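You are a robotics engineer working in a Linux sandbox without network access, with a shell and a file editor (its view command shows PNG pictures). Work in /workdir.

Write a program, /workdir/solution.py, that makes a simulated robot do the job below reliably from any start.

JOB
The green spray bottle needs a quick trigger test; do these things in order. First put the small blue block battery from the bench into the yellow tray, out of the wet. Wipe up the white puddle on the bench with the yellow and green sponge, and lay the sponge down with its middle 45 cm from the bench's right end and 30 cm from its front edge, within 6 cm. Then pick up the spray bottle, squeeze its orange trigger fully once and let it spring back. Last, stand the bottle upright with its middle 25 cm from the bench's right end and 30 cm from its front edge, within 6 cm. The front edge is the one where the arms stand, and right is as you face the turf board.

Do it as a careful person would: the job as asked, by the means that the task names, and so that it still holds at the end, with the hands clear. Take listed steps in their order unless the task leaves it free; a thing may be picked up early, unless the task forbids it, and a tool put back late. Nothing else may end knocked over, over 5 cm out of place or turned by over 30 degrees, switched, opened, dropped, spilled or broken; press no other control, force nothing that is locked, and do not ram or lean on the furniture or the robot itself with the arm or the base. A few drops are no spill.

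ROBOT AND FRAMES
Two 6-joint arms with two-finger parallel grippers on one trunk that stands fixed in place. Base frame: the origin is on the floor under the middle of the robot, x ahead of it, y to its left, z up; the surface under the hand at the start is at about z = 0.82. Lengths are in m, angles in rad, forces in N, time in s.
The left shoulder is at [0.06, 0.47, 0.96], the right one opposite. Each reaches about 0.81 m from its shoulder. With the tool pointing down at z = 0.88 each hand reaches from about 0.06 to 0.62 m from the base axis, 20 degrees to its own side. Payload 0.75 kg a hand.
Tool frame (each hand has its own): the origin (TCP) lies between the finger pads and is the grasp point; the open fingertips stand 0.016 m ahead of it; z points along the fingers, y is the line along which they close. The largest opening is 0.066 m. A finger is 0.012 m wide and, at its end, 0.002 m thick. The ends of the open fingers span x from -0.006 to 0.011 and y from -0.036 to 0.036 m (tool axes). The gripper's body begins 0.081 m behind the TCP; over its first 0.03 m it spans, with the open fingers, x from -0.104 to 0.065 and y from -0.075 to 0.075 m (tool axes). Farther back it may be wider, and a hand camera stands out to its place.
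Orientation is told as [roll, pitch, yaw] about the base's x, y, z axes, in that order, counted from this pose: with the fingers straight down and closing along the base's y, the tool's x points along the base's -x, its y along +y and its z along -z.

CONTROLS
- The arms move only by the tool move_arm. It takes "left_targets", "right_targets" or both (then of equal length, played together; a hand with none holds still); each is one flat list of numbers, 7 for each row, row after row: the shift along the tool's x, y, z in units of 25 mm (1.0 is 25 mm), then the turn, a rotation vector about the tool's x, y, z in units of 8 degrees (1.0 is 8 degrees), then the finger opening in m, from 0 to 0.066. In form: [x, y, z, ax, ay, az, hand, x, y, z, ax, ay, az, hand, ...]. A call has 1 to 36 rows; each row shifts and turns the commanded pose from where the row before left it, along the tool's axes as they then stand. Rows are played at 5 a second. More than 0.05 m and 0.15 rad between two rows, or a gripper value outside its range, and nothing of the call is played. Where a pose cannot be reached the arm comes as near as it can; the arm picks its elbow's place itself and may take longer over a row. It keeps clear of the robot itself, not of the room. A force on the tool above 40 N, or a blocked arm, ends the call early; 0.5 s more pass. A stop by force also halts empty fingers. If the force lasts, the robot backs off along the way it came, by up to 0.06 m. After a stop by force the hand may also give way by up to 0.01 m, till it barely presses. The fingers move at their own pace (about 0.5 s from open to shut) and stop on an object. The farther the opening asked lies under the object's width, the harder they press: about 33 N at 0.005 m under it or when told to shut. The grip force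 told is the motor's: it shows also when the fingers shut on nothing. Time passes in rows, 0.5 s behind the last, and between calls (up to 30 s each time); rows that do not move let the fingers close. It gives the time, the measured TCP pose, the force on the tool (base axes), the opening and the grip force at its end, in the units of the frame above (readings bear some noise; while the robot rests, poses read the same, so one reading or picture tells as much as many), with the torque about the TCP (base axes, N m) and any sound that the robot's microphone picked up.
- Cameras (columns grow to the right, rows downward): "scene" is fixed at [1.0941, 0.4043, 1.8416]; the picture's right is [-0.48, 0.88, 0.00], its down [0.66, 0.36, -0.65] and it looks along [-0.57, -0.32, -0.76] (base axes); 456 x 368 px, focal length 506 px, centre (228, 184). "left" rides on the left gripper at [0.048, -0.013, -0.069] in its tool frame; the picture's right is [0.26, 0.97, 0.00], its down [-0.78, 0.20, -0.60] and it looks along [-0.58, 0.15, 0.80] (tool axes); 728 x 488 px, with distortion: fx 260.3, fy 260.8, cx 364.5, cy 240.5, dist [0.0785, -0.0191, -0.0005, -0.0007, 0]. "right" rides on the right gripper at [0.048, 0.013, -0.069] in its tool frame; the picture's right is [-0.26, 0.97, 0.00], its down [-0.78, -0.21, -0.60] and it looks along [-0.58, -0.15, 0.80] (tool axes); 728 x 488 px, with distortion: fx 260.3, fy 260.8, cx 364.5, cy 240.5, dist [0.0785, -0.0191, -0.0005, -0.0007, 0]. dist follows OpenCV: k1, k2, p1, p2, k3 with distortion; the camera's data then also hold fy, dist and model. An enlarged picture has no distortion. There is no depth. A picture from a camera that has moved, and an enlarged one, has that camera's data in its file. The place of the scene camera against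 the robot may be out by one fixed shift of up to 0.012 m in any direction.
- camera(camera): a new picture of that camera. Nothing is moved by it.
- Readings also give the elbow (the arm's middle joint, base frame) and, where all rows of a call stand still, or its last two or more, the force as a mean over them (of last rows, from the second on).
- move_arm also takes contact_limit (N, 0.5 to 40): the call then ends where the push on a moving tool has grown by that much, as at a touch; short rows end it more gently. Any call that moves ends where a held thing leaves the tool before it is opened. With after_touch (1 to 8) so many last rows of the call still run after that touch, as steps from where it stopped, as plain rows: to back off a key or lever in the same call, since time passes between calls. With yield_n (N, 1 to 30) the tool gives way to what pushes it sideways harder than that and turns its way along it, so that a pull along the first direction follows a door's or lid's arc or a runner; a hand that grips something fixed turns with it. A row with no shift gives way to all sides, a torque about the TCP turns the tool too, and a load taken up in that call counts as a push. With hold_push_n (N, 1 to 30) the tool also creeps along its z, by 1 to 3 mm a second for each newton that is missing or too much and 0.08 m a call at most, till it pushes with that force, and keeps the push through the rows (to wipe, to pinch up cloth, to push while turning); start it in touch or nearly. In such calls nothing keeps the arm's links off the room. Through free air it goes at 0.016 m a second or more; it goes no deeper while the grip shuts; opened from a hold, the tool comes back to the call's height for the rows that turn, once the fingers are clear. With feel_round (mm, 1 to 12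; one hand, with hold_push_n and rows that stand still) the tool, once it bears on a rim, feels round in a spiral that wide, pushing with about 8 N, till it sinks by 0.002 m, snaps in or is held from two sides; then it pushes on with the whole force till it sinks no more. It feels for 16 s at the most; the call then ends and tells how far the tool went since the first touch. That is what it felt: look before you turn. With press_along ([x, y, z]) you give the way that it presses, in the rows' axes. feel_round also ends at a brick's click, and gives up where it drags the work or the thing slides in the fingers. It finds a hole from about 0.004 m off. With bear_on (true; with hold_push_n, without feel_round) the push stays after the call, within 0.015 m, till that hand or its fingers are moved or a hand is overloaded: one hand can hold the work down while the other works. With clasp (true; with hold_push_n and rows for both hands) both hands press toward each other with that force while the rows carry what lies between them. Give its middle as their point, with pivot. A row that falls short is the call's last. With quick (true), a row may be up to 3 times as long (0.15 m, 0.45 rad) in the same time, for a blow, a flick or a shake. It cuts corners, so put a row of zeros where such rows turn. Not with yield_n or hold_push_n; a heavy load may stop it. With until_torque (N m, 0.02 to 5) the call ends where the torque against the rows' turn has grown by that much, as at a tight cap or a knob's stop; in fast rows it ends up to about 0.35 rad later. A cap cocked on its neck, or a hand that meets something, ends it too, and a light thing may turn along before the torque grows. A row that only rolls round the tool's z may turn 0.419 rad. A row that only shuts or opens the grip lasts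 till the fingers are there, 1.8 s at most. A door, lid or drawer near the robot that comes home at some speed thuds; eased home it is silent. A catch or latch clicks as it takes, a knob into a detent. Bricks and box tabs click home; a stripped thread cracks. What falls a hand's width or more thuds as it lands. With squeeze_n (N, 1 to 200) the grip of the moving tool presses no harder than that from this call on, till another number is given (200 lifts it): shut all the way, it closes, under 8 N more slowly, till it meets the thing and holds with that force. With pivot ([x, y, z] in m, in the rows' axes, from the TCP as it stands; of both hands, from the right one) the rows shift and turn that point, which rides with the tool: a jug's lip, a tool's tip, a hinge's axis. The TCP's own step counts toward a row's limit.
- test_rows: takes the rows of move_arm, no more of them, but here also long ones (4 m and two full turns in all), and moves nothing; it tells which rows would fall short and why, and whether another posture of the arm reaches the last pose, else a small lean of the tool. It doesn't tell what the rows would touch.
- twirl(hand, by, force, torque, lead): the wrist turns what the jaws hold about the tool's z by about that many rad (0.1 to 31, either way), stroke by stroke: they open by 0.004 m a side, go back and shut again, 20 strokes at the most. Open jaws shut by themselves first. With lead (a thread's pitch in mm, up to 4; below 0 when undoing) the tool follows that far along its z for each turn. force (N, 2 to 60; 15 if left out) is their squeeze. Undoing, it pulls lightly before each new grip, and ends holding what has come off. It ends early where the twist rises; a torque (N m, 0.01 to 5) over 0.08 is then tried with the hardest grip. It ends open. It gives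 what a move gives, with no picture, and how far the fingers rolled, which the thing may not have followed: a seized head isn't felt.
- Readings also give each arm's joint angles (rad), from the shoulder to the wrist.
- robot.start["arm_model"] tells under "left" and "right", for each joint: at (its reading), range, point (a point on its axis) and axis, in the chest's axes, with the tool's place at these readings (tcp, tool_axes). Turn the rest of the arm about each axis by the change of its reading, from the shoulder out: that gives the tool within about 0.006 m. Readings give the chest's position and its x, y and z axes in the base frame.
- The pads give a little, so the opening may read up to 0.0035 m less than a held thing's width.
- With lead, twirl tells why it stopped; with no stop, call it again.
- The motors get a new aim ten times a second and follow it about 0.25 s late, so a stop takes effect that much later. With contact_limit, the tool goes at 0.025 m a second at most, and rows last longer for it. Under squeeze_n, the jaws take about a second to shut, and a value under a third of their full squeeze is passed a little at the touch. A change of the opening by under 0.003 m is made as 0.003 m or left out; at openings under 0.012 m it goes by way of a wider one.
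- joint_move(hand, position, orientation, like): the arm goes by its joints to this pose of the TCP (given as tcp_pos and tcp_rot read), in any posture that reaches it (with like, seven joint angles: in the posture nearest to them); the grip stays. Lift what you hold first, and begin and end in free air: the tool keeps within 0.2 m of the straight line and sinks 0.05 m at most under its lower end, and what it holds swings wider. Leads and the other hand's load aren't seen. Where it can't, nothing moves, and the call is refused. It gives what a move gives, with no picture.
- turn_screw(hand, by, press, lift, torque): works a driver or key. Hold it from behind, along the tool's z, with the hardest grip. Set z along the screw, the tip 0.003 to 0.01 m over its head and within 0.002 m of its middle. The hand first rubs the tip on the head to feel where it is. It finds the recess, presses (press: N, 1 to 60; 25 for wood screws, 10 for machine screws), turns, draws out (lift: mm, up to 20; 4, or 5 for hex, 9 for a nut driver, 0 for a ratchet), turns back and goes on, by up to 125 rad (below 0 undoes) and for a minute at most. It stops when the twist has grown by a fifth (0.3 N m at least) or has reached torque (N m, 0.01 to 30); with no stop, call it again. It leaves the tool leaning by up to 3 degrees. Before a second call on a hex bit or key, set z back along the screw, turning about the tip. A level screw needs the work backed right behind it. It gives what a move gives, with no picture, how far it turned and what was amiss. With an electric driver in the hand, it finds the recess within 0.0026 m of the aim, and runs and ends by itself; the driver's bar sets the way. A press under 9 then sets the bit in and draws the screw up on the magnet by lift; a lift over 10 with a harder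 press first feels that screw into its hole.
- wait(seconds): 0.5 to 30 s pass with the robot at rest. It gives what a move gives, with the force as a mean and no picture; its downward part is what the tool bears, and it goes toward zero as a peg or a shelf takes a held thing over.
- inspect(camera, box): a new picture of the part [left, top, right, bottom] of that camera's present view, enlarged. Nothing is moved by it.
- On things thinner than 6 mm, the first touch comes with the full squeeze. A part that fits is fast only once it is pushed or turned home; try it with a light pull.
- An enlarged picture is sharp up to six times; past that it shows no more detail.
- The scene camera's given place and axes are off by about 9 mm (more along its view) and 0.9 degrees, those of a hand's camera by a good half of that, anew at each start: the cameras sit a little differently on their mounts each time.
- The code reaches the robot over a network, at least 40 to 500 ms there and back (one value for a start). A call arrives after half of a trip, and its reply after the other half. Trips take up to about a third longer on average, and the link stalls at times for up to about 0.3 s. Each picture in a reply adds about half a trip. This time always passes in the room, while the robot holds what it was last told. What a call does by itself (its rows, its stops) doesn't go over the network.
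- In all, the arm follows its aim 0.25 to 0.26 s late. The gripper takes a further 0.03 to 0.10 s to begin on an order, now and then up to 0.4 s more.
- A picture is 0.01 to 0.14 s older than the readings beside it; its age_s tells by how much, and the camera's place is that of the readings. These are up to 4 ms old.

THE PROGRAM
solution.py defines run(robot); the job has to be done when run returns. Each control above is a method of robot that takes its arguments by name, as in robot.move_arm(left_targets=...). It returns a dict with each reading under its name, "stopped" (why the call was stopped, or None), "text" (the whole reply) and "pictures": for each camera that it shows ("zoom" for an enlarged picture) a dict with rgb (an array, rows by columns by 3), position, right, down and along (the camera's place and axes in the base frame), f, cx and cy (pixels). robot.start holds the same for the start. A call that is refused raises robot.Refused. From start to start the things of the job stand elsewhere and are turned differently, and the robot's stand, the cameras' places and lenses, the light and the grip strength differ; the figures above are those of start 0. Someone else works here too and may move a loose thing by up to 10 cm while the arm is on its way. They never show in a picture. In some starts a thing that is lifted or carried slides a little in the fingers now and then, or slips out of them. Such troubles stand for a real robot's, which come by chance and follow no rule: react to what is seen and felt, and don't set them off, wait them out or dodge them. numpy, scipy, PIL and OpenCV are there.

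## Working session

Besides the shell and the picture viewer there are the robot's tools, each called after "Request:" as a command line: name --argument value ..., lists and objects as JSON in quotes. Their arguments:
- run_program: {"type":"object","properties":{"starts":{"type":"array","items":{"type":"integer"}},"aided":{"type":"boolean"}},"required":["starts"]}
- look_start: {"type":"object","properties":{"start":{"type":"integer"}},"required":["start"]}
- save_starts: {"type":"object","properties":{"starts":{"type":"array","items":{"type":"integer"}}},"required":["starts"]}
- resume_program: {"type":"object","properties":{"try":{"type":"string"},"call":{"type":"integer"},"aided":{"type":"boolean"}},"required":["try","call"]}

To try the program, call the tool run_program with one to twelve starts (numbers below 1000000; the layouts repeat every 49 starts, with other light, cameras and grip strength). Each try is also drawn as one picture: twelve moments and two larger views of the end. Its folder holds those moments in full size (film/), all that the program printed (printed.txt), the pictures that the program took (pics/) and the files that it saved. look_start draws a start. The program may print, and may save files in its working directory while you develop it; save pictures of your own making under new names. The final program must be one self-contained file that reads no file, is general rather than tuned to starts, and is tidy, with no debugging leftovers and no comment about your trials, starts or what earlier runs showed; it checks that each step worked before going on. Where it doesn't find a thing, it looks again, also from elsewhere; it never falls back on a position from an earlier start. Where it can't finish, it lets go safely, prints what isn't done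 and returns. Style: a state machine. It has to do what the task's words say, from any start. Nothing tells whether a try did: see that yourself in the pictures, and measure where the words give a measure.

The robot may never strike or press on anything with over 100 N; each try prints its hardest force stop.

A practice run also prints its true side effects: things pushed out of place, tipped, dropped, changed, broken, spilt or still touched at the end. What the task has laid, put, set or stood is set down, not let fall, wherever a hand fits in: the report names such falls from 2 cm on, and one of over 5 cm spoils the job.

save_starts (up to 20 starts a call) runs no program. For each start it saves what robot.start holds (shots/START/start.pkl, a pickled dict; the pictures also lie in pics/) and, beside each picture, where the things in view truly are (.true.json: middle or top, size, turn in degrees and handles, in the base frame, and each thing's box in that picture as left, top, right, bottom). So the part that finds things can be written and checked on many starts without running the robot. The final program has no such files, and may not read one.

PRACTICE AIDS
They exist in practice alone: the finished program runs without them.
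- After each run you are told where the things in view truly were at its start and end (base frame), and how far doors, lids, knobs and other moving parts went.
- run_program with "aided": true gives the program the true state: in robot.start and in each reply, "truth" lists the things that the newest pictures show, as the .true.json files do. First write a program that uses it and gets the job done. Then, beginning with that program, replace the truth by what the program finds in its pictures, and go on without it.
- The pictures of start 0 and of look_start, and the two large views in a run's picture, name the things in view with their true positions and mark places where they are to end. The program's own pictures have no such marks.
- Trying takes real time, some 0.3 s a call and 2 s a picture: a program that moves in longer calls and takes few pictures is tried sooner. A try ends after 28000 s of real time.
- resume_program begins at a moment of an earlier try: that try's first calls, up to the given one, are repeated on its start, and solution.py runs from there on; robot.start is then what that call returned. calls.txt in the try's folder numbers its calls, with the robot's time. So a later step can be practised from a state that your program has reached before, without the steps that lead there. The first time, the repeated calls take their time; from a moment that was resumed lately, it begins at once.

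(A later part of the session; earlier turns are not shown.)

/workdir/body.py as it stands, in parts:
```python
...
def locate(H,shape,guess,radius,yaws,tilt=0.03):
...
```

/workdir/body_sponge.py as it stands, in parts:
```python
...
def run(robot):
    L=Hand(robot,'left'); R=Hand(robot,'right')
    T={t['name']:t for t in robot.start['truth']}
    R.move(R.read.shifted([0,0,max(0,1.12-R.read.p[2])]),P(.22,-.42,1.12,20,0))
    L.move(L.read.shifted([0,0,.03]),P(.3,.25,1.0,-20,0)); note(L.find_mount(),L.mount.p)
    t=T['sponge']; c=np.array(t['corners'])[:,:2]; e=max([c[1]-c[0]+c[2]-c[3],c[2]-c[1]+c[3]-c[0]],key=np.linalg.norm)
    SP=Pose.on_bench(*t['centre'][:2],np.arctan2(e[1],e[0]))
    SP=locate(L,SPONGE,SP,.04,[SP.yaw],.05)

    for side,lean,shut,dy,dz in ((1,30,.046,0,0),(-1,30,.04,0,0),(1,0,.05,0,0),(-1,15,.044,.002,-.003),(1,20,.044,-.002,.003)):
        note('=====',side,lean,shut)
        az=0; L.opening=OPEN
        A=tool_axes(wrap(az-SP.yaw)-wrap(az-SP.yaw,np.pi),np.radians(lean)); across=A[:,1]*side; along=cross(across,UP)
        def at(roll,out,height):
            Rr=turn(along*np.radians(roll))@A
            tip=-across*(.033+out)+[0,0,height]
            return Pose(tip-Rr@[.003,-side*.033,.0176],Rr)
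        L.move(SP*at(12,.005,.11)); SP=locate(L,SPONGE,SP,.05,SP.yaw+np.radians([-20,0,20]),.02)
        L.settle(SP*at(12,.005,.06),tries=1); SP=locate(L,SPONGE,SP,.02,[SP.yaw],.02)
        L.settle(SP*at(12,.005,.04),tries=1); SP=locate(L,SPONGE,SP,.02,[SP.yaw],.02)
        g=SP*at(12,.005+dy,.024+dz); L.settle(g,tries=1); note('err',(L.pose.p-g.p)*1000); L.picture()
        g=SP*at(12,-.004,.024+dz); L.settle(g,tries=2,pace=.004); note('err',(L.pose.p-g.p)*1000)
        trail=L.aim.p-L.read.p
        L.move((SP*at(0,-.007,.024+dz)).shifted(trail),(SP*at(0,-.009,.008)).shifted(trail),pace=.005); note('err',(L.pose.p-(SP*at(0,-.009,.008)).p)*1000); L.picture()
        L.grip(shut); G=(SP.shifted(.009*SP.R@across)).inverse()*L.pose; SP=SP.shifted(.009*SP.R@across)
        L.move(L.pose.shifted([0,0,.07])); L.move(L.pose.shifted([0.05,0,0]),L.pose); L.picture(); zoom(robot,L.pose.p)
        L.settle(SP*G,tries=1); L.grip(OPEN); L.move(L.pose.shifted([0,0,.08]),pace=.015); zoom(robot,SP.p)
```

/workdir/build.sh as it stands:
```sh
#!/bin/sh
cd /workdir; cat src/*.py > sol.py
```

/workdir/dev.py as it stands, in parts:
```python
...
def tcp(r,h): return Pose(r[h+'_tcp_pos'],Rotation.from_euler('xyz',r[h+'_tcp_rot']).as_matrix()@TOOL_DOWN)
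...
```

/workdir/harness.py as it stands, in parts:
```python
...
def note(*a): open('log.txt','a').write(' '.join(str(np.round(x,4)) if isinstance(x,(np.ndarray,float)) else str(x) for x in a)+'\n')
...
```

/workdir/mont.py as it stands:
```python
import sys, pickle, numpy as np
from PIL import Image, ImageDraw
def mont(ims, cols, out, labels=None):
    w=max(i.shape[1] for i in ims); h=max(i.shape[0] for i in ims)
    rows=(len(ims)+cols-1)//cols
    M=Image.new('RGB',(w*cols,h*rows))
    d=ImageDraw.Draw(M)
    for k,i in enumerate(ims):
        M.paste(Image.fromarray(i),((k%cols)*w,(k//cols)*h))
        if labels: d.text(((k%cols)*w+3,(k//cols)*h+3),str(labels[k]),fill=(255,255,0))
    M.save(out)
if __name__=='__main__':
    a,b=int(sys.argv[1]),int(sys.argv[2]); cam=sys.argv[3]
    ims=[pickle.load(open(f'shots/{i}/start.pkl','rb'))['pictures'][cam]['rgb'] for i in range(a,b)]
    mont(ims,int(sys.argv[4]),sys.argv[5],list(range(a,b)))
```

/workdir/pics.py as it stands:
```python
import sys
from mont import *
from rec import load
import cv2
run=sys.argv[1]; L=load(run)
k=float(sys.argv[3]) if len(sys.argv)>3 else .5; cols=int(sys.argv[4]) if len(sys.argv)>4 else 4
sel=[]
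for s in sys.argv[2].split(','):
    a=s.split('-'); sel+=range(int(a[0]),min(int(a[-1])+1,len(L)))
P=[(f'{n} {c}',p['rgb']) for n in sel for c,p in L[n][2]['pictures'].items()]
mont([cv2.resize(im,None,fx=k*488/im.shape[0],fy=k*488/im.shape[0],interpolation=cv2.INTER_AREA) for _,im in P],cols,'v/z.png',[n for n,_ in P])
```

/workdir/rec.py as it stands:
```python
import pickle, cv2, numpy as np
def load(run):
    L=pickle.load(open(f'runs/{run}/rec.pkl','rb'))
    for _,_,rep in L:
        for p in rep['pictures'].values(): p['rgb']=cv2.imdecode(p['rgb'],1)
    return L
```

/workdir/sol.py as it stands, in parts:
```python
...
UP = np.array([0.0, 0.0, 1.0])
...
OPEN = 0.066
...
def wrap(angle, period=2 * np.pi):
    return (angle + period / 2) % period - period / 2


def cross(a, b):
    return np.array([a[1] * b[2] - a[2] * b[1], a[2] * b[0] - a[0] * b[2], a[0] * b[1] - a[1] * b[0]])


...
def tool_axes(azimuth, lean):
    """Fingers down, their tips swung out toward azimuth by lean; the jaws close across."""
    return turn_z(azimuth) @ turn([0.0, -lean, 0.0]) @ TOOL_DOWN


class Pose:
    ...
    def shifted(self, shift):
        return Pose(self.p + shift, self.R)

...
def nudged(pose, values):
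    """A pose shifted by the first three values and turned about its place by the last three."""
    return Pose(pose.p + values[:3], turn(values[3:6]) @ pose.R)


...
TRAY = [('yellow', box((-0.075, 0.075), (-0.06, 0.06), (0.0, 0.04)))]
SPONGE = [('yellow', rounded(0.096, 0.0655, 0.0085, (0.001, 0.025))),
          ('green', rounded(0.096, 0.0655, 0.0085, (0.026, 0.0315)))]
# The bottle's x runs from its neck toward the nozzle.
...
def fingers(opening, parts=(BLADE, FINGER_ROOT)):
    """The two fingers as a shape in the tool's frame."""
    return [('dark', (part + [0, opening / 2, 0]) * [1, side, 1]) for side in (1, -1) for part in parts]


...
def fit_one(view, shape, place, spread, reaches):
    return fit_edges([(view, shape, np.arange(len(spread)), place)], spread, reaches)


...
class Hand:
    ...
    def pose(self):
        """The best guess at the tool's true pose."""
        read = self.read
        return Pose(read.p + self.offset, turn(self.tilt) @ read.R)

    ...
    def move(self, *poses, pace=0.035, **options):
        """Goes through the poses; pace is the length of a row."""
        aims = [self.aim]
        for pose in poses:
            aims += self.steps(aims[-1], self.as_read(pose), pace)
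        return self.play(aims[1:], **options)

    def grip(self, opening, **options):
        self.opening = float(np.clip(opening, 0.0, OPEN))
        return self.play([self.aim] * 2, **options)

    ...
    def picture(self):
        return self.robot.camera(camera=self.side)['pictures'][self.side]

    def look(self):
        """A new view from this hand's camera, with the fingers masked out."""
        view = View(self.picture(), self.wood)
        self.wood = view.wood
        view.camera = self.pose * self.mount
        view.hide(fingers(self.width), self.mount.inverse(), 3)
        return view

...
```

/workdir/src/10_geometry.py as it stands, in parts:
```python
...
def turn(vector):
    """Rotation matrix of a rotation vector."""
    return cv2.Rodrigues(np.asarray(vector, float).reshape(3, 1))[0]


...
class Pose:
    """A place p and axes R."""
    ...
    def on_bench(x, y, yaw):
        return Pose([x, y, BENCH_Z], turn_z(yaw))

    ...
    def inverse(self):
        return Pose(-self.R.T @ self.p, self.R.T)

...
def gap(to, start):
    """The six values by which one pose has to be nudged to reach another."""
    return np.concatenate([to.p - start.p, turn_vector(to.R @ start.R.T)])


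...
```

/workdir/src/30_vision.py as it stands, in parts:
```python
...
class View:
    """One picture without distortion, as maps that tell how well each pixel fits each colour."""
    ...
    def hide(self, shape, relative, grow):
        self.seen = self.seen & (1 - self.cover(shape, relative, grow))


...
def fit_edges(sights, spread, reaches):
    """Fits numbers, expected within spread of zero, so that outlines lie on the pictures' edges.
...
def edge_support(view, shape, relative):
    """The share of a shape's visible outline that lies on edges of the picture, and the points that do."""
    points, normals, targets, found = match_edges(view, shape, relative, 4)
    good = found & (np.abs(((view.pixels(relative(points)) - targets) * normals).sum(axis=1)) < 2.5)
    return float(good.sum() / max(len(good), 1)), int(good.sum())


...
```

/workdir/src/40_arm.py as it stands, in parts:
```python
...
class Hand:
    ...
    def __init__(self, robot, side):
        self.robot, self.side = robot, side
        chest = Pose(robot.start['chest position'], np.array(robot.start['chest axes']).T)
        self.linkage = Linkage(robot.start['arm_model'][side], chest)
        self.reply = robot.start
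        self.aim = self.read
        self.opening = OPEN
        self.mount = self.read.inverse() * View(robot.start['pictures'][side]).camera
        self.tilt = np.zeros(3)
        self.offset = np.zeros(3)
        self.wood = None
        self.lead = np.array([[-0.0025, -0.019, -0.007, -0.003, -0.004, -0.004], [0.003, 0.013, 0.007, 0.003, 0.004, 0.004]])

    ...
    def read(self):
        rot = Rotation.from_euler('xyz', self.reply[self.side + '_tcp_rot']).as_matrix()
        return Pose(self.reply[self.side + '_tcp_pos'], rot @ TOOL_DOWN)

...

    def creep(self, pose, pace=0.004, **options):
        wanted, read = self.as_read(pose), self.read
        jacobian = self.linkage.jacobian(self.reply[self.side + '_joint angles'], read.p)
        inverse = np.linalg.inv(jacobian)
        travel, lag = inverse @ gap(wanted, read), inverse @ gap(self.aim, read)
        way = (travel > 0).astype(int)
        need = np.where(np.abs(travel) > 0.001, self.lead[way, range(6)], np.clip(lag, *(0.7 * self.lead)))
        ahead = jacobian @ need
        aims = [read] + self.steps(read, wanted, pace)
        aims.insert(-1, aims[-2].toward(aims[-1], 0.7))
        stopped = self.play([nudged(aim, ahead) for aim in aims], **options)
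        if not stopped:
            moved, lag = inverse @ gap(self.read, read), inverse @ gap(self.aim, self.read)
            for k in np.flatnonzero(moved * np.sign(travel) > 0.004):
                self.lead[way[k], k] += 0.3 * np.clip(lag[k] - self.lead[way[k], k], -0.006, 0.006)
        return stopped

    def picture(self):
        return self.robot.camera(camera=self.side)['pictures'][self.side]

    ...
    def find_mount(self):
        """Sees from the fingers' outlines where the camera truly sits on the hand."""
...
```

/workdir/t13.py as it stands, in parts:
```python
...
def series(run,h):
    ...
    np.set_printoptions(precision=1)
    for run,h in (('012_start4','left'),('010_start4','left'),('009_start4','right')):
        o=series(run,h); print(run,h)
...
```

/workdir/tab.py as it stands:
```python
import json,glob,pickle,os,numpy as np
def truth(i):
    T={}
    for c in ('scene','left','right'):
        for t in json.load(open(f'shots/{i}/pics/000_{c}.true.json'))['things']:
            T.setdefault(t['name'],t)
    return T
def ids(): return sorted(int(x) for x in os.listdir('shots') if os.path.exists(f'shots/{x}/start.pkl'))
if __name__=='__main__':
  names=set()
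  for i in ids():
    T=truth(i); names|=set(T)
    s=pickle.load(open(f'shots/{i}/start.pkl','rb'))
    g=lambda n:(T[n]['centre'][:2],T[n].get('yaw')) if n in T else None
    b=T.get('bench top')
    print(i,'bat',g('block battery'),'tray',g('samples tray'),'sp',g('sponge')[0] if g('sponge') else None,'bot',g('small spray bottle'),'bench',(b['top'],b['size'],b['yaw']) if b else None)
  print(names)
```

```bash
cd /workdir; grep RES runs/013_start11/log.txt; python3 - <<'E'
from t13 import *
o=series('013_start11','left')
for r in o[35:57]: print(int(r[0]),' '.join('%5.0f'%x for x in r[1:7]*1000),' | ',' '.join('%5.1f'%x for x in r[7:]*1000))
E
```

```text
RES settle [1.2 2.3 5.3 0.9 1.1 2.6] [2.2 3.8 9.8 1.8 2.3 6.2]
RES creep [0.7 0.8 1.  0.4 0.5 0.6] [1.2 1.7 2.4 0.9 1.  1.6]
RES [[-3.0, -15.0, -7.9, -2.9, -2.9, -2.6], [4.1, 11.9, 5.8, 1.2, 2.5, 1.1]]
RES settle [1.4 1.8 9.1 0.9 0.7 4.9] [ 3.1  4.1 19.6  1.6  1.3  9.6]
RES creep [1.1 0.9 6.5 0.7 0.6 6.4] [ 3.   1.6 11.9  1.7  1.4 12.5]
RES [[0.7, -29.4, 1.2, -4.3, -10.4, 1.1], [6.2, 4.7, 14.9, 0.8, -5.4, 4.4]]
37    -5    17     7   -15   -24    17  |   -3.3  10.4   7.0  -0.4  -5.0  -5.4
38    -2    -2     1    -6     0    -5  |   -1.5 -18.7   6.2   5.3  -4.5  -8.0
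39    16    16   -36    13    26    -9  |   -0.4  10.5  -6.8   5.2  -1.0  -4.4
40    -3     0    -2     7    -2     0  |   -1.7   7.0  -4.3   0.6  -3.6  -0.1
41   -16    11    -2    -7   -24    -3  |   -1.2  15.2  -1.7  -3.2   0.4  -3.3
42     0     0     9    -7     0     7  |    2.0  15.5  -0.4   4.6   4.9  -6.5
43    10   -11     5     3     5     8  |    3.7 -11.7  -0.5   0.9   5.6  -3.9
44     0     2     0     2     0    -7  |    4.4  17.3 -10.9  -1.6   7.2  -1.1
45    -5   -11    -9    10    14   -21  |   -1.3 -13.3 -13.4   4.5   8.2  -6.1
46    -3     0    -5     7     7   -12  |    1.6  15.8 -10.7  -1.1   4.4   3.0
47     1   -17    32    -7   -14    16  |    3.0 -14.6   7.7  -8.8  -6.1   7.8
48    -1     0     7    -5   -10     3  |    3.9  13.0   2.7  -5.6   3.1   5.3
49     8    -4   -23    16    31   -12  |    6.7 -15.6  -7.0  -8.0   4.6   6.7
50     4    -1     0    -2     7     4  |    3.1 -14.4   6.7  -8.4  -4.2   4.6
51   -21     7    10    -7   -26     0  |    1.3  14.4   6.3  -5.7  -3.7   0.4
52     2     0     2    -3    -4     0  |    5.6  13.1   5.4  -4.2  -0.9  -2.3
53     8    -2   -17     5    20    -4  |    3.0 -12.7 -12.3   4.2   7.0  -7.5
54     0     2    -4     3     5    -2  |    2.4  14.3  -9.7   2.8   2.9  -7.5
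55    -7    22   -17     0    -2    -3  |   -6.6   9.5  -5.2   1.8 -13.1 -11.4
56    -3     0     2     0    -5    -2  |   -3.6 -18.8   7.3   1.3  -8.1 -10.1
57     7   -15    12     0    -5     0  |    6.0 -14.6   8.0  -6.8   0.8   8.6
58     3     0     3    -3     7     7  |    3.3 -10.6   5.6  -1.6   0.5  -1.5
```

```bash
cd /workdir; python3 - <<'E'
from t13 import *
o=series('013_start11','left')
for r in o[-24:]: print(int(r[0]),' '.join('%5.0f'%x for x in r[1:7]*1000),' | ',' '.join('%5.1f'%x for x in r[7:]*1000))
E
tail -14 runs/013_start11/log.txt | cut -c1-200; python3 -c "
from rec import load
L=load('013_start11'); print(L[-1][2]['text'])"
```

```text
92   -10    -2   -43     3    10    -9  |    1.5  -7.4  11.8  -0.1 -14.8  -0.0
93     3     9    19     0   -10    -3  |    3.9   5.1  10.1  -2.9  -6.0   3.4
94     0   -11    29    -2    -2     2  |    2.8 -38.3  12.9  -2.1  -9.8   4.1
95     0    -2     6     2     0     0  |    2.7 -38.7  10.5  -3.0 -12.4   4.7
96     0    20   -63     2    30     0  |    3.7   5.0  -3.8  -5.8  -7.7   8.3
97     0     0     2     0    -6     0  |    5.7 -21.8   9.2  -8.4  -9.5  10.7
98    -5   -11    59     2   -38    -7  |    1.9 -38.6  14.5  -3.9  -9.5   3.9
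99     0    -3     3     1    -3     0  |    6.9 -34.2   8.5  -5.4  -6.0   5.2
100     2    -6     9     0    -4     1  |    6.8 -39.3  17.6  -5.0 -12.2   4.2
101     0    -3     9     0    -3     0  |    5.6 -36.7  10.5  -5.6  -7.9   5.7
102     2    16   -84    -3    52     9  |    7.6   2.8   3.0  -9.6  -5.2   9.3
103     1     0     9     0    -5     0  |    6.3 -29.4  10.8  -6.6  -5.9   6.7
104    11   -20    71     0   -46     5  |    9.2 -37.9  13.8 -11.8 -12.0  13.1
105     3     0     0     0     0     4  |    6.7 -38.6  12.9 -11.0 -13.1   9.1
106    -8    13   -57     0    41     0  |    2.9   6.8 -10.3 -10.4  -2.1   5.9
107     0     1   -12     0     3     0  |    8.1   3.2   0.5  -8.9  -7.7   3.8
108     0    14   -28     0    14     0  |    6.7   7.0  -4.4 -11.0  -1.4   7.7
109     0     2    -6     0     5     0  |    6.6   3.5  -0.0 -10.4  -5.0   6.9
110     7   -31    84    -2   -43     1  |    7.5 -37.5  18.4  -9.9 -15.3   8.5
111     0     0     7     0    -9     0  |    8.0 -38.7  13.3 -10.5 -10.9   7.6
112   -14    -2   -19     4    17   -13  |   -0.0 -39.3   6.7  -4.2  -7.2  -1.5
113    -6    -2     7     3    -5    -7  |    3.4 -39.1  18.3  -9.1 -10.7   6.4
114    20     9   -26    -9    18    24  |    6.6   0.1   5.2  -7.9 -11.8   5.6
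115    -2     0     0     0    -2    -2  |    5.2 -35.6  20.9 -10.6 -15.4   8.8
  #105 144.9 l 4  [0.5231, 0.0983, 0.9386] F [9.4, -6.8, -4.1] w 0.066 0.1 
  #106 147.0 l 7  [0.5307, 0.0986, 0.9501] F [-16.4, 10.8, -3.2] w 0.066 0.0 
  #107 148.3 l 3  [0.5322, 0.0976, 0.9533] F [-19.1, 14.6, -4.2] w 0.066 0.0 
  #108 149.6 l 3  [0.5348, 0.0951, 0.9545] F [-20.2, 14.6, -4.4] w 0.066 0.0 
  #109 151.0 l 3  [0.535, 0.0949, 0.9549] F [-19.2, 14.8, -4.8] w 0.066 0.1 
  #110 152.9 l 6  [0.5247, 0.0984, 0.9456] F [21.3, -15.5, 1.8] w 0.066 0.3 
  #111 154.2 l 3  [0.5244, 0.0987, 0.9436] F [9.9, -6.0, -4.3] w 0.066 0.0 
  #112 156.0 l 6  [0.5302, 0.1042, 0.9504] F [0.5, -1.9, -6.7] w 0.066 0.1 
  #113 157.3 l 3  [0.5311, 0.1057, 0.9495] F [21.1, -16.3, 1.3] w 0.066 0.1 
  #114 159.0 l 5  [0.5272, 0.0969, 0.9522] F [-14.4, 11.8, -3.6] w 0.066 0.1 
  #115 160.2 l 3  [0.5277, 0.0965, 0.9527] F [18.3, -14.7, 1.4] w 0.066 0.0 
RES creep [1.1 0.9 6.5 0.7 0.6 6.4] [ 3.   1.6 11.9  1.7  1.4 12.5]
RES [[0.7, -29.4, 1.2, -4.3, -10.4, 1.1], [6.2, 4.7, 14.9, 0.8, -5.4, 4.4]]
cpu 0.8178
time: 160.2
left_tcp_pos: [0.5277, 0.0965, 0.9527]
left_tcp_rot: [-0.006, -0.433, -0.873]
left_ft_force: [18.3, -14.7, 1.4]
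left_ft_torque: [0.31, 0.26, -0.07]
left_grip_width: 0.066
left_gripper_force: 0.0
left_joint angles: [0.639, 0.604, 0.0, 1.098, 0.12, 1.023, -0.276]
left_elbow: [0.236, 0.339, 1.173]
right_tcp_pos: [0.2188, -0.422, 1.1185]
right_tcp_rot: [0.013, -0.014, 0.347]
right_ft_force: [-0.2, -0.7, -0.3]
right_ft_torque: [0.0, 0.0, -0.01]
right_grip_width: 0.066
right_gripper_force: 0.2
right_joint angles: [0.278, -0.62, 0.0, 1.923, 0.014, 1.826, -0.066]
right_elbow: [-0.0609, -0.5049, 1.239]
left joints allow a turn about the tool's z of: [2.793, -3.316]
chest position: [0.0, 0.0001, 0.9602]
chest axes: [[1.0, 0.0, 0.0], [0.0, 1.0, 0.0], [0.0, 0.0, 1.0]]
```

```bash
cd /workdir; python3 - <<'E'
s=open('src/40_arm.py').read()
a=s.index("        if not stopped:\n            moved"); b=s.index("    def picture")
s=s[:a]+"""        if free and not stopped:
            moved, lag = inverse @ gap(self.read, read), inverse @ gap(self.aim, self.read)
            for k in np.flatnonzero(np.abs(travel) > 0.002):
                stuck = moved[k] / travel[k] < 0.3
                seen = (lag[k] + stuck * 0.004 * np.sign(travel[k])) / load[way[k], k]
                self.lead[way[k], k] += 0.6 * (seen - self.lead[way[k], k])
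        return stopped

"""+s[b:]
s=s.replace("def creep(self, pose, pace=0.004, **options):","def creep(self, pose, pace=0.004, free=True, **options):")
s=s.replace("""        need = np.where(np.abs(travel) > 0.001, self.lead[way, range(6)], np.clip(lag, *(0.7 * self.lead)))
""","""        load = np.ones((2, 6))
        load[0, 1] = max(0.6, np.linalg.norm(read.p - self.linkage.shoulder) / 0.44) ** 1.6
        lead = self.lead * load
        need = np.where(np.abs(travel) > 0.001, lead[way, range(6)], np.clip(lag, *lead))
""")
open('src/40_arm.py','w').write(s)
E
./build.sh
cat > t12.py <<'E'
from dev import *
from rec import load
def joint(L,ns,mk,o,free=(.1,.1,.1)):
    m=Pose([0.0458,-0.0136,-0.0683],(tcp(L[0][2],'left').inverse()*View(L[0][2]['pictures']['left']).camera).R)
    v=View(L[3][2]['pictures']['left']); H=type('H',(Hand,),{'picture':lambda s:L[3][2]['pictures']['left']})(type('R',(),{'start':L[0][2]}),'left'); H.find_mount(); m=H.mount
    V=[]
    for n in ns:
        v=View(L[n][2]['pictures']['left']); k=n
        while 'left_tcp_pos' not in L[k][2]: k-=1
        v.hide(fingers(L[k][2]['left_grip_width']),m.inverse(),3); V.append((v,tcp(L[k][2],'left')))
    class Scaled:
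        def __init__(s,p,k): s.p,s.k=p,k
        def __call__(s,pts): return s.p(pts*s.k)
    S=[]
    for v,tool in V:
        pl=lambda x,tool=tool: Scaled((Pose(tool.p+[0,0,x[3]],turn(x[4:7]+np.radians([-4.3,3.3,0]))@tool.R)*m).inverse()*Pose.on_bench(o[0]+x[0],o[1]+x[1],o[2]+x[2]),1+x[7:10])
        S.append((v,mk,np.arange(10),pl))
    x=fit_edges(S,[.01,.01,.1,.01,.03,.03,.03,*free],(14,10,6,4,4,3,3))
    print(x[:2]+o[:2],np.degrees(x[2]+o[2]).round(1),'dz',x[3].round(4),'tilt',(np.degrees(x[4:7])+[-4.3,3.3,0]).round(1),'scale',1+x[7:],[round(edge_support(v,s,pl(x))[0],2) for v,s,_,pl in S])
L=load('012_start4'); n=[k for k,(a,kw,r) in enumerate(L) if r['pictures'] and k>4]
for j,o in enumerate([(.337,.133,173),(.337,.136,173),(.340,.137,168),(.335,.145,169)]):
    joint(L,n[8*j:8*j+3],SPONGE,(o[0],o[1],np.radians(o[2])))
L=load('011_start4')
joint(L,(6,8),SPONGE,(.336,.135,np.radians(173)));joint(L,(21,23),SPONGE,(.335,.141,np.radians(170)));joint(L,(36,38),SPONGE,(.322,.149,np.radians(172)));joint(L,(51,53),SPONGE,(.311,.150,np.radians(173)))
E
python3 t12.py
```

```text
[0.3369 0.1316] 173.7 dz -0.0028 tilt [-5.4  3.   0.6] scale [1.0064 0.9849 0.9914] [1.0, 1.0, 0.99]
[0.3348 0.1342] 173.9 dz -0.0033 tilt [-7.1  3.6  0.5] scale [0.9856 0.9709 0.9138] [1.0, 1.0, 0.97]
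[0.338  0.1367] 168.7 dz 0.001 tilt [-3.6  3.5  0.6] scale [0.9712 0.9774 1.0144] [0.99, 0.94, 0.85]
[0.3348 0.1441] 170.4 dz 0.0044 tilt [-5.9  2.7  1.2] scale [0.9904 0.9879 0.9764] [0.96, 0.99, 0.97]
[0.3362 0.1333] 173.3 dz -0.0012 tilt [-5.6  2.4  0.5] scale [1.0093 0.9855 0.9357] [0.99, 1.0]
[0.335  0.1399] 170.9 dz -0.0021 tilt [-5.7  2.6  0.5] scale [1.0073 0.9766 0.9454] [1.0, 0.99]
[0.3198 0.1522] 174.5 dz 0.0022 tilt [-4.   5.3  2. ] scale [0.9607 0.9533 0.8632] [0.97, 0.96]
[0.3099 0.1479] 174.4 dz -0.0027 tilt [-6.3  3.1  1. ] scale [0.9826 0.9704 0.9367] [1.0, 0.99]
```

```bash
cd /workdir; sed -i 's/rounded(0.096, 0.0655, 0.0085, (0.001, 0.025))/rounded(0.0945, 0.064, 0.0085, (0.002, 0.025))/; s/rounded(0.096, 0.0655, 0.0085, (0.026, 0.0315))/rounded(0.0945, 0.064, 0.0085, (0.026, 0.0315))/' src/20_shapes.py; python3 - <<'E'
b=open('body_sponge.py').read()
b=b[:b.index('    for side,lean')]+'''
    def free(SP):
        v=L.look(); pl=lambda x:v.camera.inverse()*nudged(SP,x)
        x=fit_one(v,SPONGE,pl,[.005]*3+[.06]*3,(14,10,6,4,4)); o=nudged(SP,x)
        note('free',edge_support(v,SPONGE,pl(x)),'moved',SP.R.T@x[:3]*1000,np.degrees(SP.R.T@x[3:]),'top in tool',L.pose.inverse()(o([0,0,.03]))*1000)
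    def to(g,tol=.0012,**kw):
        for t in range(3):
            L.creep(g,**kw); e=L.pose.p-g.p
            if np.abs(e).max()<tol: break
        note('err',t,SP.R.T@e*1000)
    for side,lean,shut,dy,dz in ((1,30,.044,0,0),(-1,30,.044,0,0),(1,15,.044,0,0),(-1,25,.044,0,-.003),(1,25,.044,0,.003),(-1,25,.044,0,-.006)):
        note('=====',side,lean,shut,dz)
        az=0; L.opening=OPEN
        A=tool_axes(wrap(az-SP.yaw)-wrap(az-SP.yaw,np.pi),np.radians(lean)); across=A[:,1]*side; along=cross(across,UP)
        def at(roll,out,height):
            Rr=turn(along*np.radians(roll))@A
            tip=-across*(.033+out)+[0,0,height]
            return Pose(tip-Rr@[.0074,-side*.033,.0176],Rr)
        L.move(SP*at(8,.004,.11)); SP=locate(L,SPONGE,SP,.05,SP.yaw+np.radians([-20,0,20]),.02)
        L.creep(SP*at(8,.004,.06),pace=.012); SP=locate(L,SPONGE,SP,.02,[SP.yaw],.02)
        L.creep(SP*at(8,.004,.038),pace=.008); SP=locate(L,SPONGE,SP,.02,[SP.yaw],.02)
        to(SP*at(8,.004,.026+dz))
        to(SP*at(8,-.003,.026+dz),.002); L.picture()
        to(SP*at(7,-.005,.014+dz),.01); SP=SP.shifted(.005*SP.R@across); free(SP)
        to(SP*at(0,0,.009),.01); free(SP)
        L.grip(shut); G=SP.inverse()*L.pose
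        L.move(L.pose.shifted([0,0,.07])); L.move(L.pose.shifted([0.05,0,0]),L.pose); L.picture()
        L.creep(SP*G,pace=.015); L.grip(OPEN); L.creep(L.pose.shifted([0,0,.04]),pace=.01); free(SP)
'''
open('body.py','w').write(b)
E
./build.sh; cat sol.py body.py harness.py > solution.py
```

```text
(no output)
```

Request:
run_program --starts '[4]' --aided true

```text
start 4: the program ran to its end; ended at 161 s after 133 calls; force stops 0; side effects: sponge was laid on the spill, not wiped over it; picture: runs/014_start4/film.png
truly, at the start (base frame, m): block battery middle [0.509, 0.033, 0.828], turned 29.0 degrees; samples tray middle [0.566, 0.203, 0.84], turned -117.0 degrees; sponge middle [0.325, 0.137, 0.836]; bench top top [0.615, 0.32, 0.82], turned -90.0 degrees; small spray bottle trigger middle [0.322, -0.219, 1.0], turned to -0.0 degrees (shut 0.0, open 20.0); small spray bottle middle [0.291, -0.223, 0.932], turned -173.0 degrees; barbed tee middle [0.533, 0.189, 0.831], turned -117.0 degrees; barbed end stop middle [0.574, 0.155, 0.831], turned -127.0 degrees; barbed elbow middle [0.563, 0.247, 0.831], turned -117.0 degrees; pipe offcut middle [0.406, 0.4, 0.828], turned -90.0 degrees; barbed joiner middle [0.608, 0.215, 0.831], turned -109.0 degrees; catch cup middle [0.721, 0.09, 0.868], turned -90.0 degrees
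truly, at the end (base frame, m): block battery middle [0.509, 0.033, 0.828], turned 29.0 degrees; samples tray middle [0.566, 0.203, 0.84], turned -117.0 degrees; sponge middle [0.33, 0.151, 0.853]; small spray bottle trigger middle [0.322, -0.219, 1.0], turned to -0.0 degrees (shut 0.0, open 20.0); small spray bottle middle [0.291, -0.223, 0.932], turned -173.0 degrees; barbed tee middle [0.533, 0.189, 0.831], turned -117.0 degrees; barbed end stop middle [0.574, 0.155, 0.831], turned -127.0 degrees; barbed elbow middle [0.563, 0.247, 0.831], turned -117.0 degrees; pipe offcut middle [0.406, 0.4, 0.828], turned -90.0 degrees; barbed joiner middle [0.608, 0.215, 0.831], turned -109.0 degrees; catch cup middle [0.721, 0.09, 0.868], turned -90.0 degrees; catch cup middle [0.731, 0.19, 0.868], turned -90.0 degrees; catch cup middle [0.726, 0.29, 0.868], turned -90.0 degrees; sprinkler riser with the green nozzle middle [0.736, -0.015, 0.882], slid to -0.0 (shut 0.0, open 0.045); short pop-up sprinkler middle [0.736, -0.015, 0.862], turned -90.0 degrees; sprinkler cap with the green nozzle middle [0.736, -0.015, 0.911], turned -90.0 degrees
truly, parts that move: small spray bottle trigger turns from 0 (shut) to 20 (open) degrees: -0 at the start, -0 to -0 on the way, -0 at the end; sprinkler riser with the green nozzle slides from 0 (shut) to 45 (open) mm: -0 at the start, -0 to -0 on the way, -0 at the end
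```

```bash
cd /workdir; grep -v "camera {" runs/014_start4/log.txt | grep -E "free|err|=====|stopped|l 4 .*w 0.04" | cut -c1-150; python3 - <<'E'
from rec import load
L=load('014_start4'); n=[k for k,(a,kw,r) in enumerate(L) if r['pictures'] and k>4]
sel=[k for j,k in enumerate(n) if j%8>=3]
import os; os.system('python3 pics.py 014_start4 '+','.join(map(str,sel))+' .4 5')
E
```

```text
===== 1 30 0.044 0
err 1 [-0.0088 -0.2038  0.1592]
err 0 [-1.3883 -0.6353 -1.8408]
err 0 [-0.369   0.0821 -0.9129]
free (0.8927444794952681, 283) moved [ 0.8659  2.2017 -0.0637] [-1.3171  0.2536  0.8729] top in tool [ 2.0701 -0.9806  5.6263]
err 0 [ 0.7756 -0.0411  0.5676]
free (0.813953488372093, 280) moved [ 2.1949  0.4376 -2.2726] [-1.1575  0.5546  1.4669] top in tool [-0.2043 -1.089   1.0276]
  #21 26.6 l 4  [0.3349, 0.1385, 0.9043] F [7.3, -12.3, -3.8] w 0.0455 5.0 
free (1.0, 184) moved [ 2.1516 -1.232  -2.126 ] [-0.1113  0.4316  1.4808] top in tool [20.1807  2.4806 35.287 ]
===== -1 30 0.044 0
err 1 [ 1.0865 -0.1716 -0.5153]
err 0 [1.5766 1.5278 0.6847]
err 0 [-0.8051 -0.2214  1.2126]
free (0.881619937694704, 283) moved [-0.541  -0.7829  0.7879] [ 1.4715 -0.006   0.1573] top in tool [ 1.8824 -0.323   7.4193]
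err 0 [-0.5181  1.1761  0.193 ]
free (0.6622340425531915, 249) moved [-2.1333  0.3852  1.9002] [-1.065   0.8234  1.3845] top in tool [-4.9776  0.2255 -1.4737]
  #43 52.8 l 4  [0.3321, 0.134, 0.9022] F [6.9, -13.4, -4.9] w 0.0455 5.6 
free (0.9488372093023256, 204) moved [-3.8762  0.8788  1.0147] [0.1803 0.0859 0.5506] top in tool [14.6959  2.845  33.8866]
===== 1 15 0.044 0
err 0 [ 0.2494 -0.6699  0.0775]
err 0 [0.4817 1.7316 0.9775]
err 0 [0.2616 2.205  1.3054]
free (0.9169811320754717, 243) moved [ 1.1281  4.7643 -0.0559] [-0.2115 -0.1593  0.2992] top in tool [ 5.3706 -1.1245  6.9175]
err 0 [-0.6071 -0.9504 -0.2139]
free (0.8897338403041825, 234) moved [ 3.1491  0.1218 -2.2561] [0.3092 0.0904 3.0876] top in tool [ 6.1644 -0.9296 -1.7135]
  #64 77.8 l 4  [0.3409, 0.1443, 0.8983] F [9.2, -14.3, -2.3] w 0.0455 5.0 
free (0.8110599078341014, 176) moved [ 0.6762 -7.842   6.4443] [-4.8331  2.9348  3.9567] top in tool [11.2158  4.4963 28.3152]
===== -1 25 0.044 -0.003
err 0 [ 0.9904 -0.4422 -0.1525]
err 0 [ 0.6509 -0.8411 -0.5525]
err 0 [ 0.284  -0.6763 -0.125 ]
free (0.8612903225806452, 267) moved [ 1.123  -1.5611  0.0811] [-0.0905  0.7073 -2.2287] top in tool [ 2.1036 -1.2528  3.3629]
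err 0 [0.5697 0.4471 0.4545]
free (0.8495821727019499, 305) moved [-0.4369  0.3381  0.9777] [-0.2886  0.7707 -1.1676] top in tool [-2.2397 -0.0292 -1.6501]
  #85 103.2 l 4  [0.3402, 0.154, 0.9043] F [7.8, -13.0, -4.6] w 0.0455 5.5 
free (0.9252336448598131, 198) moved [-0.9058  0.96    0.9268] [ 0.0287  0.2485 -1.4503] top in tool [13.848   1.0782 34.7183]
===== 1 25 0.044 0.003
err 1 [ 0.0428  0.0706 -0.216 ]
err 0 [ 0.1273  0.4228 -0.116 ]
err 0 [-0.1768  0.9499  0.0115]
free (0.942652329749104, 263) moved [ 0.965   3.3279 -0.4817] [-0.1919 -0.2624  0.4249] top in tool [ 4.6285 -1.1973  9.2985]
err 0 [0.4727 0.2319 1.491 ]
free (0.5386904761904762, 181) moved [ 0.9111  1.1486 -2.284 ] [-0.3837 -0.2731  1.4821] top in tool [ 0.3901 -1.1101  1.8687]
  #107 129.2 l 4  [0.3451, 0.1582, 0.9041] F [8.7, -12.5, -3.8] w 0.0455 4.8 
free (1.0, 186) moved [ 1.9149 -0.4064 -2.1592] [-0.0105  0.3678  0.2804] top in tool [20.4785  3.3787 38.5591]
===== -1 25 0.044 -0.006
err 0 [ 0.0827 -0.9448  0.5576]
err 0 [-0.5469 -1.6413  0.0576]
err 0 [-0.4987  1.0776  1.9852]
free (0.2215909090909091, 78) moved [ 0.5133 -1.3679  5.599 ] [-7.4989 -0.7467  0.5938] top in tool [-0.8903 -4.3227 -1.6101]
err 0 [-0.2389 -0.0127 -3.0353]
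free (0.07571801566579635, 29) moved [-0.8519 -0.4992  3.0407] [-1.0463 -2.6851 -4.3986] top in tool [-5.8411 -0.1022 -6.0565]
  #128 154.7 l 4  [0.3415, 0.1516, 0.8986] F [8.4, -13.3, -4.3] w 0.0437 0.0 
free (0.0, 0) moved [0. 0. 0.] [0. 0. 0.] top in tool [13.4415  0.6443 29.9911]
```

View /workdir/v/z.png

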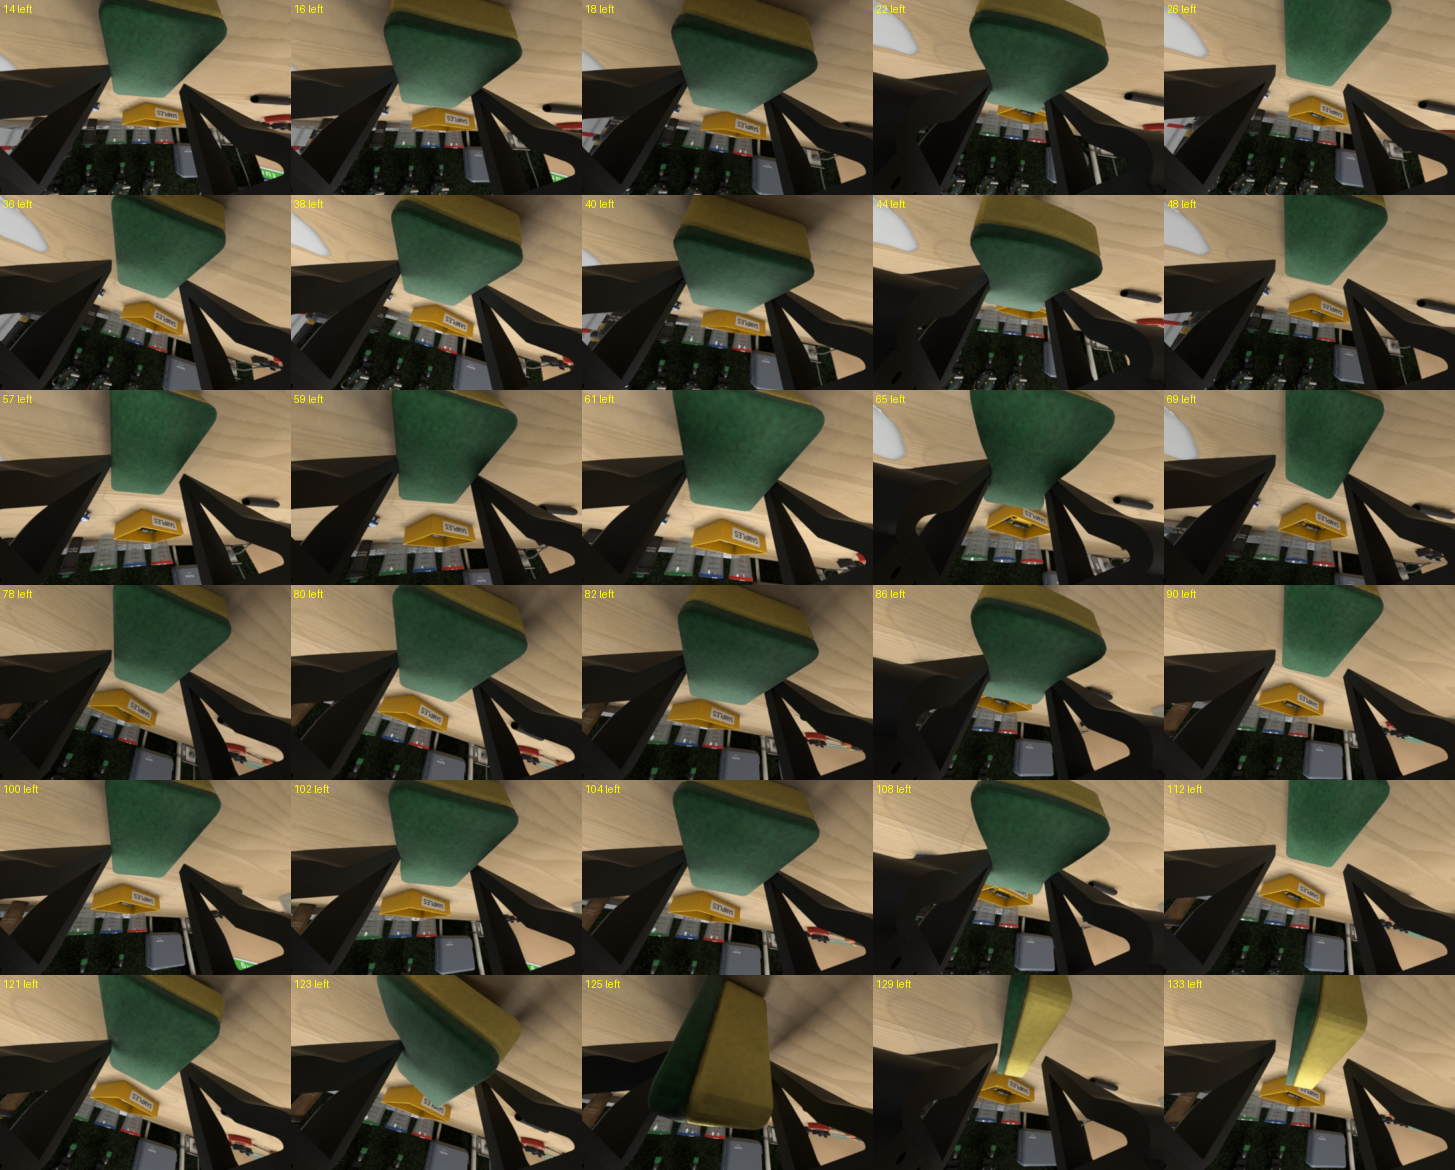

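```bash
cd /workdir; cp body.py body_sponge.py; cat > t14.py <<'E'
from dev import *
from collections import defaultdict
D=defaultdict(list); S={}
for i in ids():
    T=truth(i)
    if 'bench top' not in T: continue
    b=T['bench top']; f=b['top'][0]-min(b['size'][:2])/2; r=b['top'][1]-max(b['size'][:2])/2
    for c in ('scene','left','right'):
      for t in json.load(open(f'shots/{i}/pics/000_{c}.true.json'))['things']:
        p=t.get('centre') or t.get('top'); D[t['name']].append([p[0]-f,p[1]-r,p[2]]); S[t['name']]=(t.get('size'),t.get('yaw'))
print(truth(4)['bench top'])
for n,v in D.items():
    v=np.array(v)
    if v[:,1].min()<1.3 and -.1<v[:,0].min()<.6 and v[:,2].max()>.8: print(f'{n[:34]:34s}',len(v),'x %.3f..%.3f y %.3f..%.3f z %.3f'%(v[:,0].min(),v[:,0].max(),v[:,1].min(),v[:,1].max(),v[:,2].max()),S[n])
E
python3 t14.py
```

```text
{'name': 'bench top', 'top': [0.615, 0.32, 0.82], 'size': [1.48, 0.25], 'yaw': -90.0}
block battery                      138 x 0.001..0.172 y 0.297..0.570 z 0.828 ([0.026, 0.048, 0.017], 17.0)
samples tray                       138 x -0.005..0.107 y 0.574..0.741 z 0.840 ([0.15, 0.12, 0.04], -14.0)
bench top                          138 x 0.125..0.125 y 0.740..0.740 z 0.820 ([1.48, 0.25], -90.0)
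barbed joiner                      111 x -0.030..0.139 y 0.540..0.742 z 0.831 ([0.056, 0.016, 0.016], -6.0)
barbed elbow                       111 x -0.038..0.136 y 0.547..0.764 z 0.831 ([0.04, 0.04, 0.016], -14.0)
barbed end stop                    108 x -0.039..0.109 y 0.531..0.790 z 0.831 ([0.05, 0.026, 0.016], -24.0)
barbed tee                         114 x -0.037..0.133 y 0.562..0.747 z 0.831 ([0.064, 0.04, 0.016], -14.0)
insulating tape                    24 x 0.055..0.055 y 1.055..1.055 z 0.829 ([0.062, 0.062, 0.019], -90.0)
cross screwdriver                  21 x 0.055..0.055 y 1.240..1.240 z 0.835 ([0.204, 0.034, 0.031], -86.0)
filter head                        69 x 0.195..0.248 y 0.240..0.240 z 0.917 ([0.092, 0.06, 0.03], -90.0)
station module                     54 x 0.163..0.178 y 1.100..1.295 z 0.837 ([0.022, 0.044, 0.036], -93.0)
sprinkler cap with the brown nozzl 75 x 0.200..0.253 y 0.335..0.335 z 0.946 ([0.045, 0.045, 0.012], -90.0)
filter bowl                        54 x 0.198..0.248 y 0.240..0.240 z 0.861 ([0.052, 0.052, 0.082], -90.0)
catch cup                          78 x 0.190..0.251 y 0.510..0.710 z 0.868 ([0.08, 0.078, 0.095], -90.0)
sprinkler riser with the brown noz 54 x 0.200..0.253 y 0.335..0.335 z 0.900 (None, None)
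sprinkler cap with the green nozzl 42 x 0.205..0.256 y 0.405..0.405 z 0.911 ([0.045, 0.045, 0.012], -90.0)
sprinkler riser with the green noz 24 x 0.232..0.254 y 0.405..0.405 z 0.882 (None, None)
tall pop-up sprinkler              36 x 0.203..0.253 y 0.335..0.335 z 0.880 ([0.035, 0.037, 0.12], -90.0)
```

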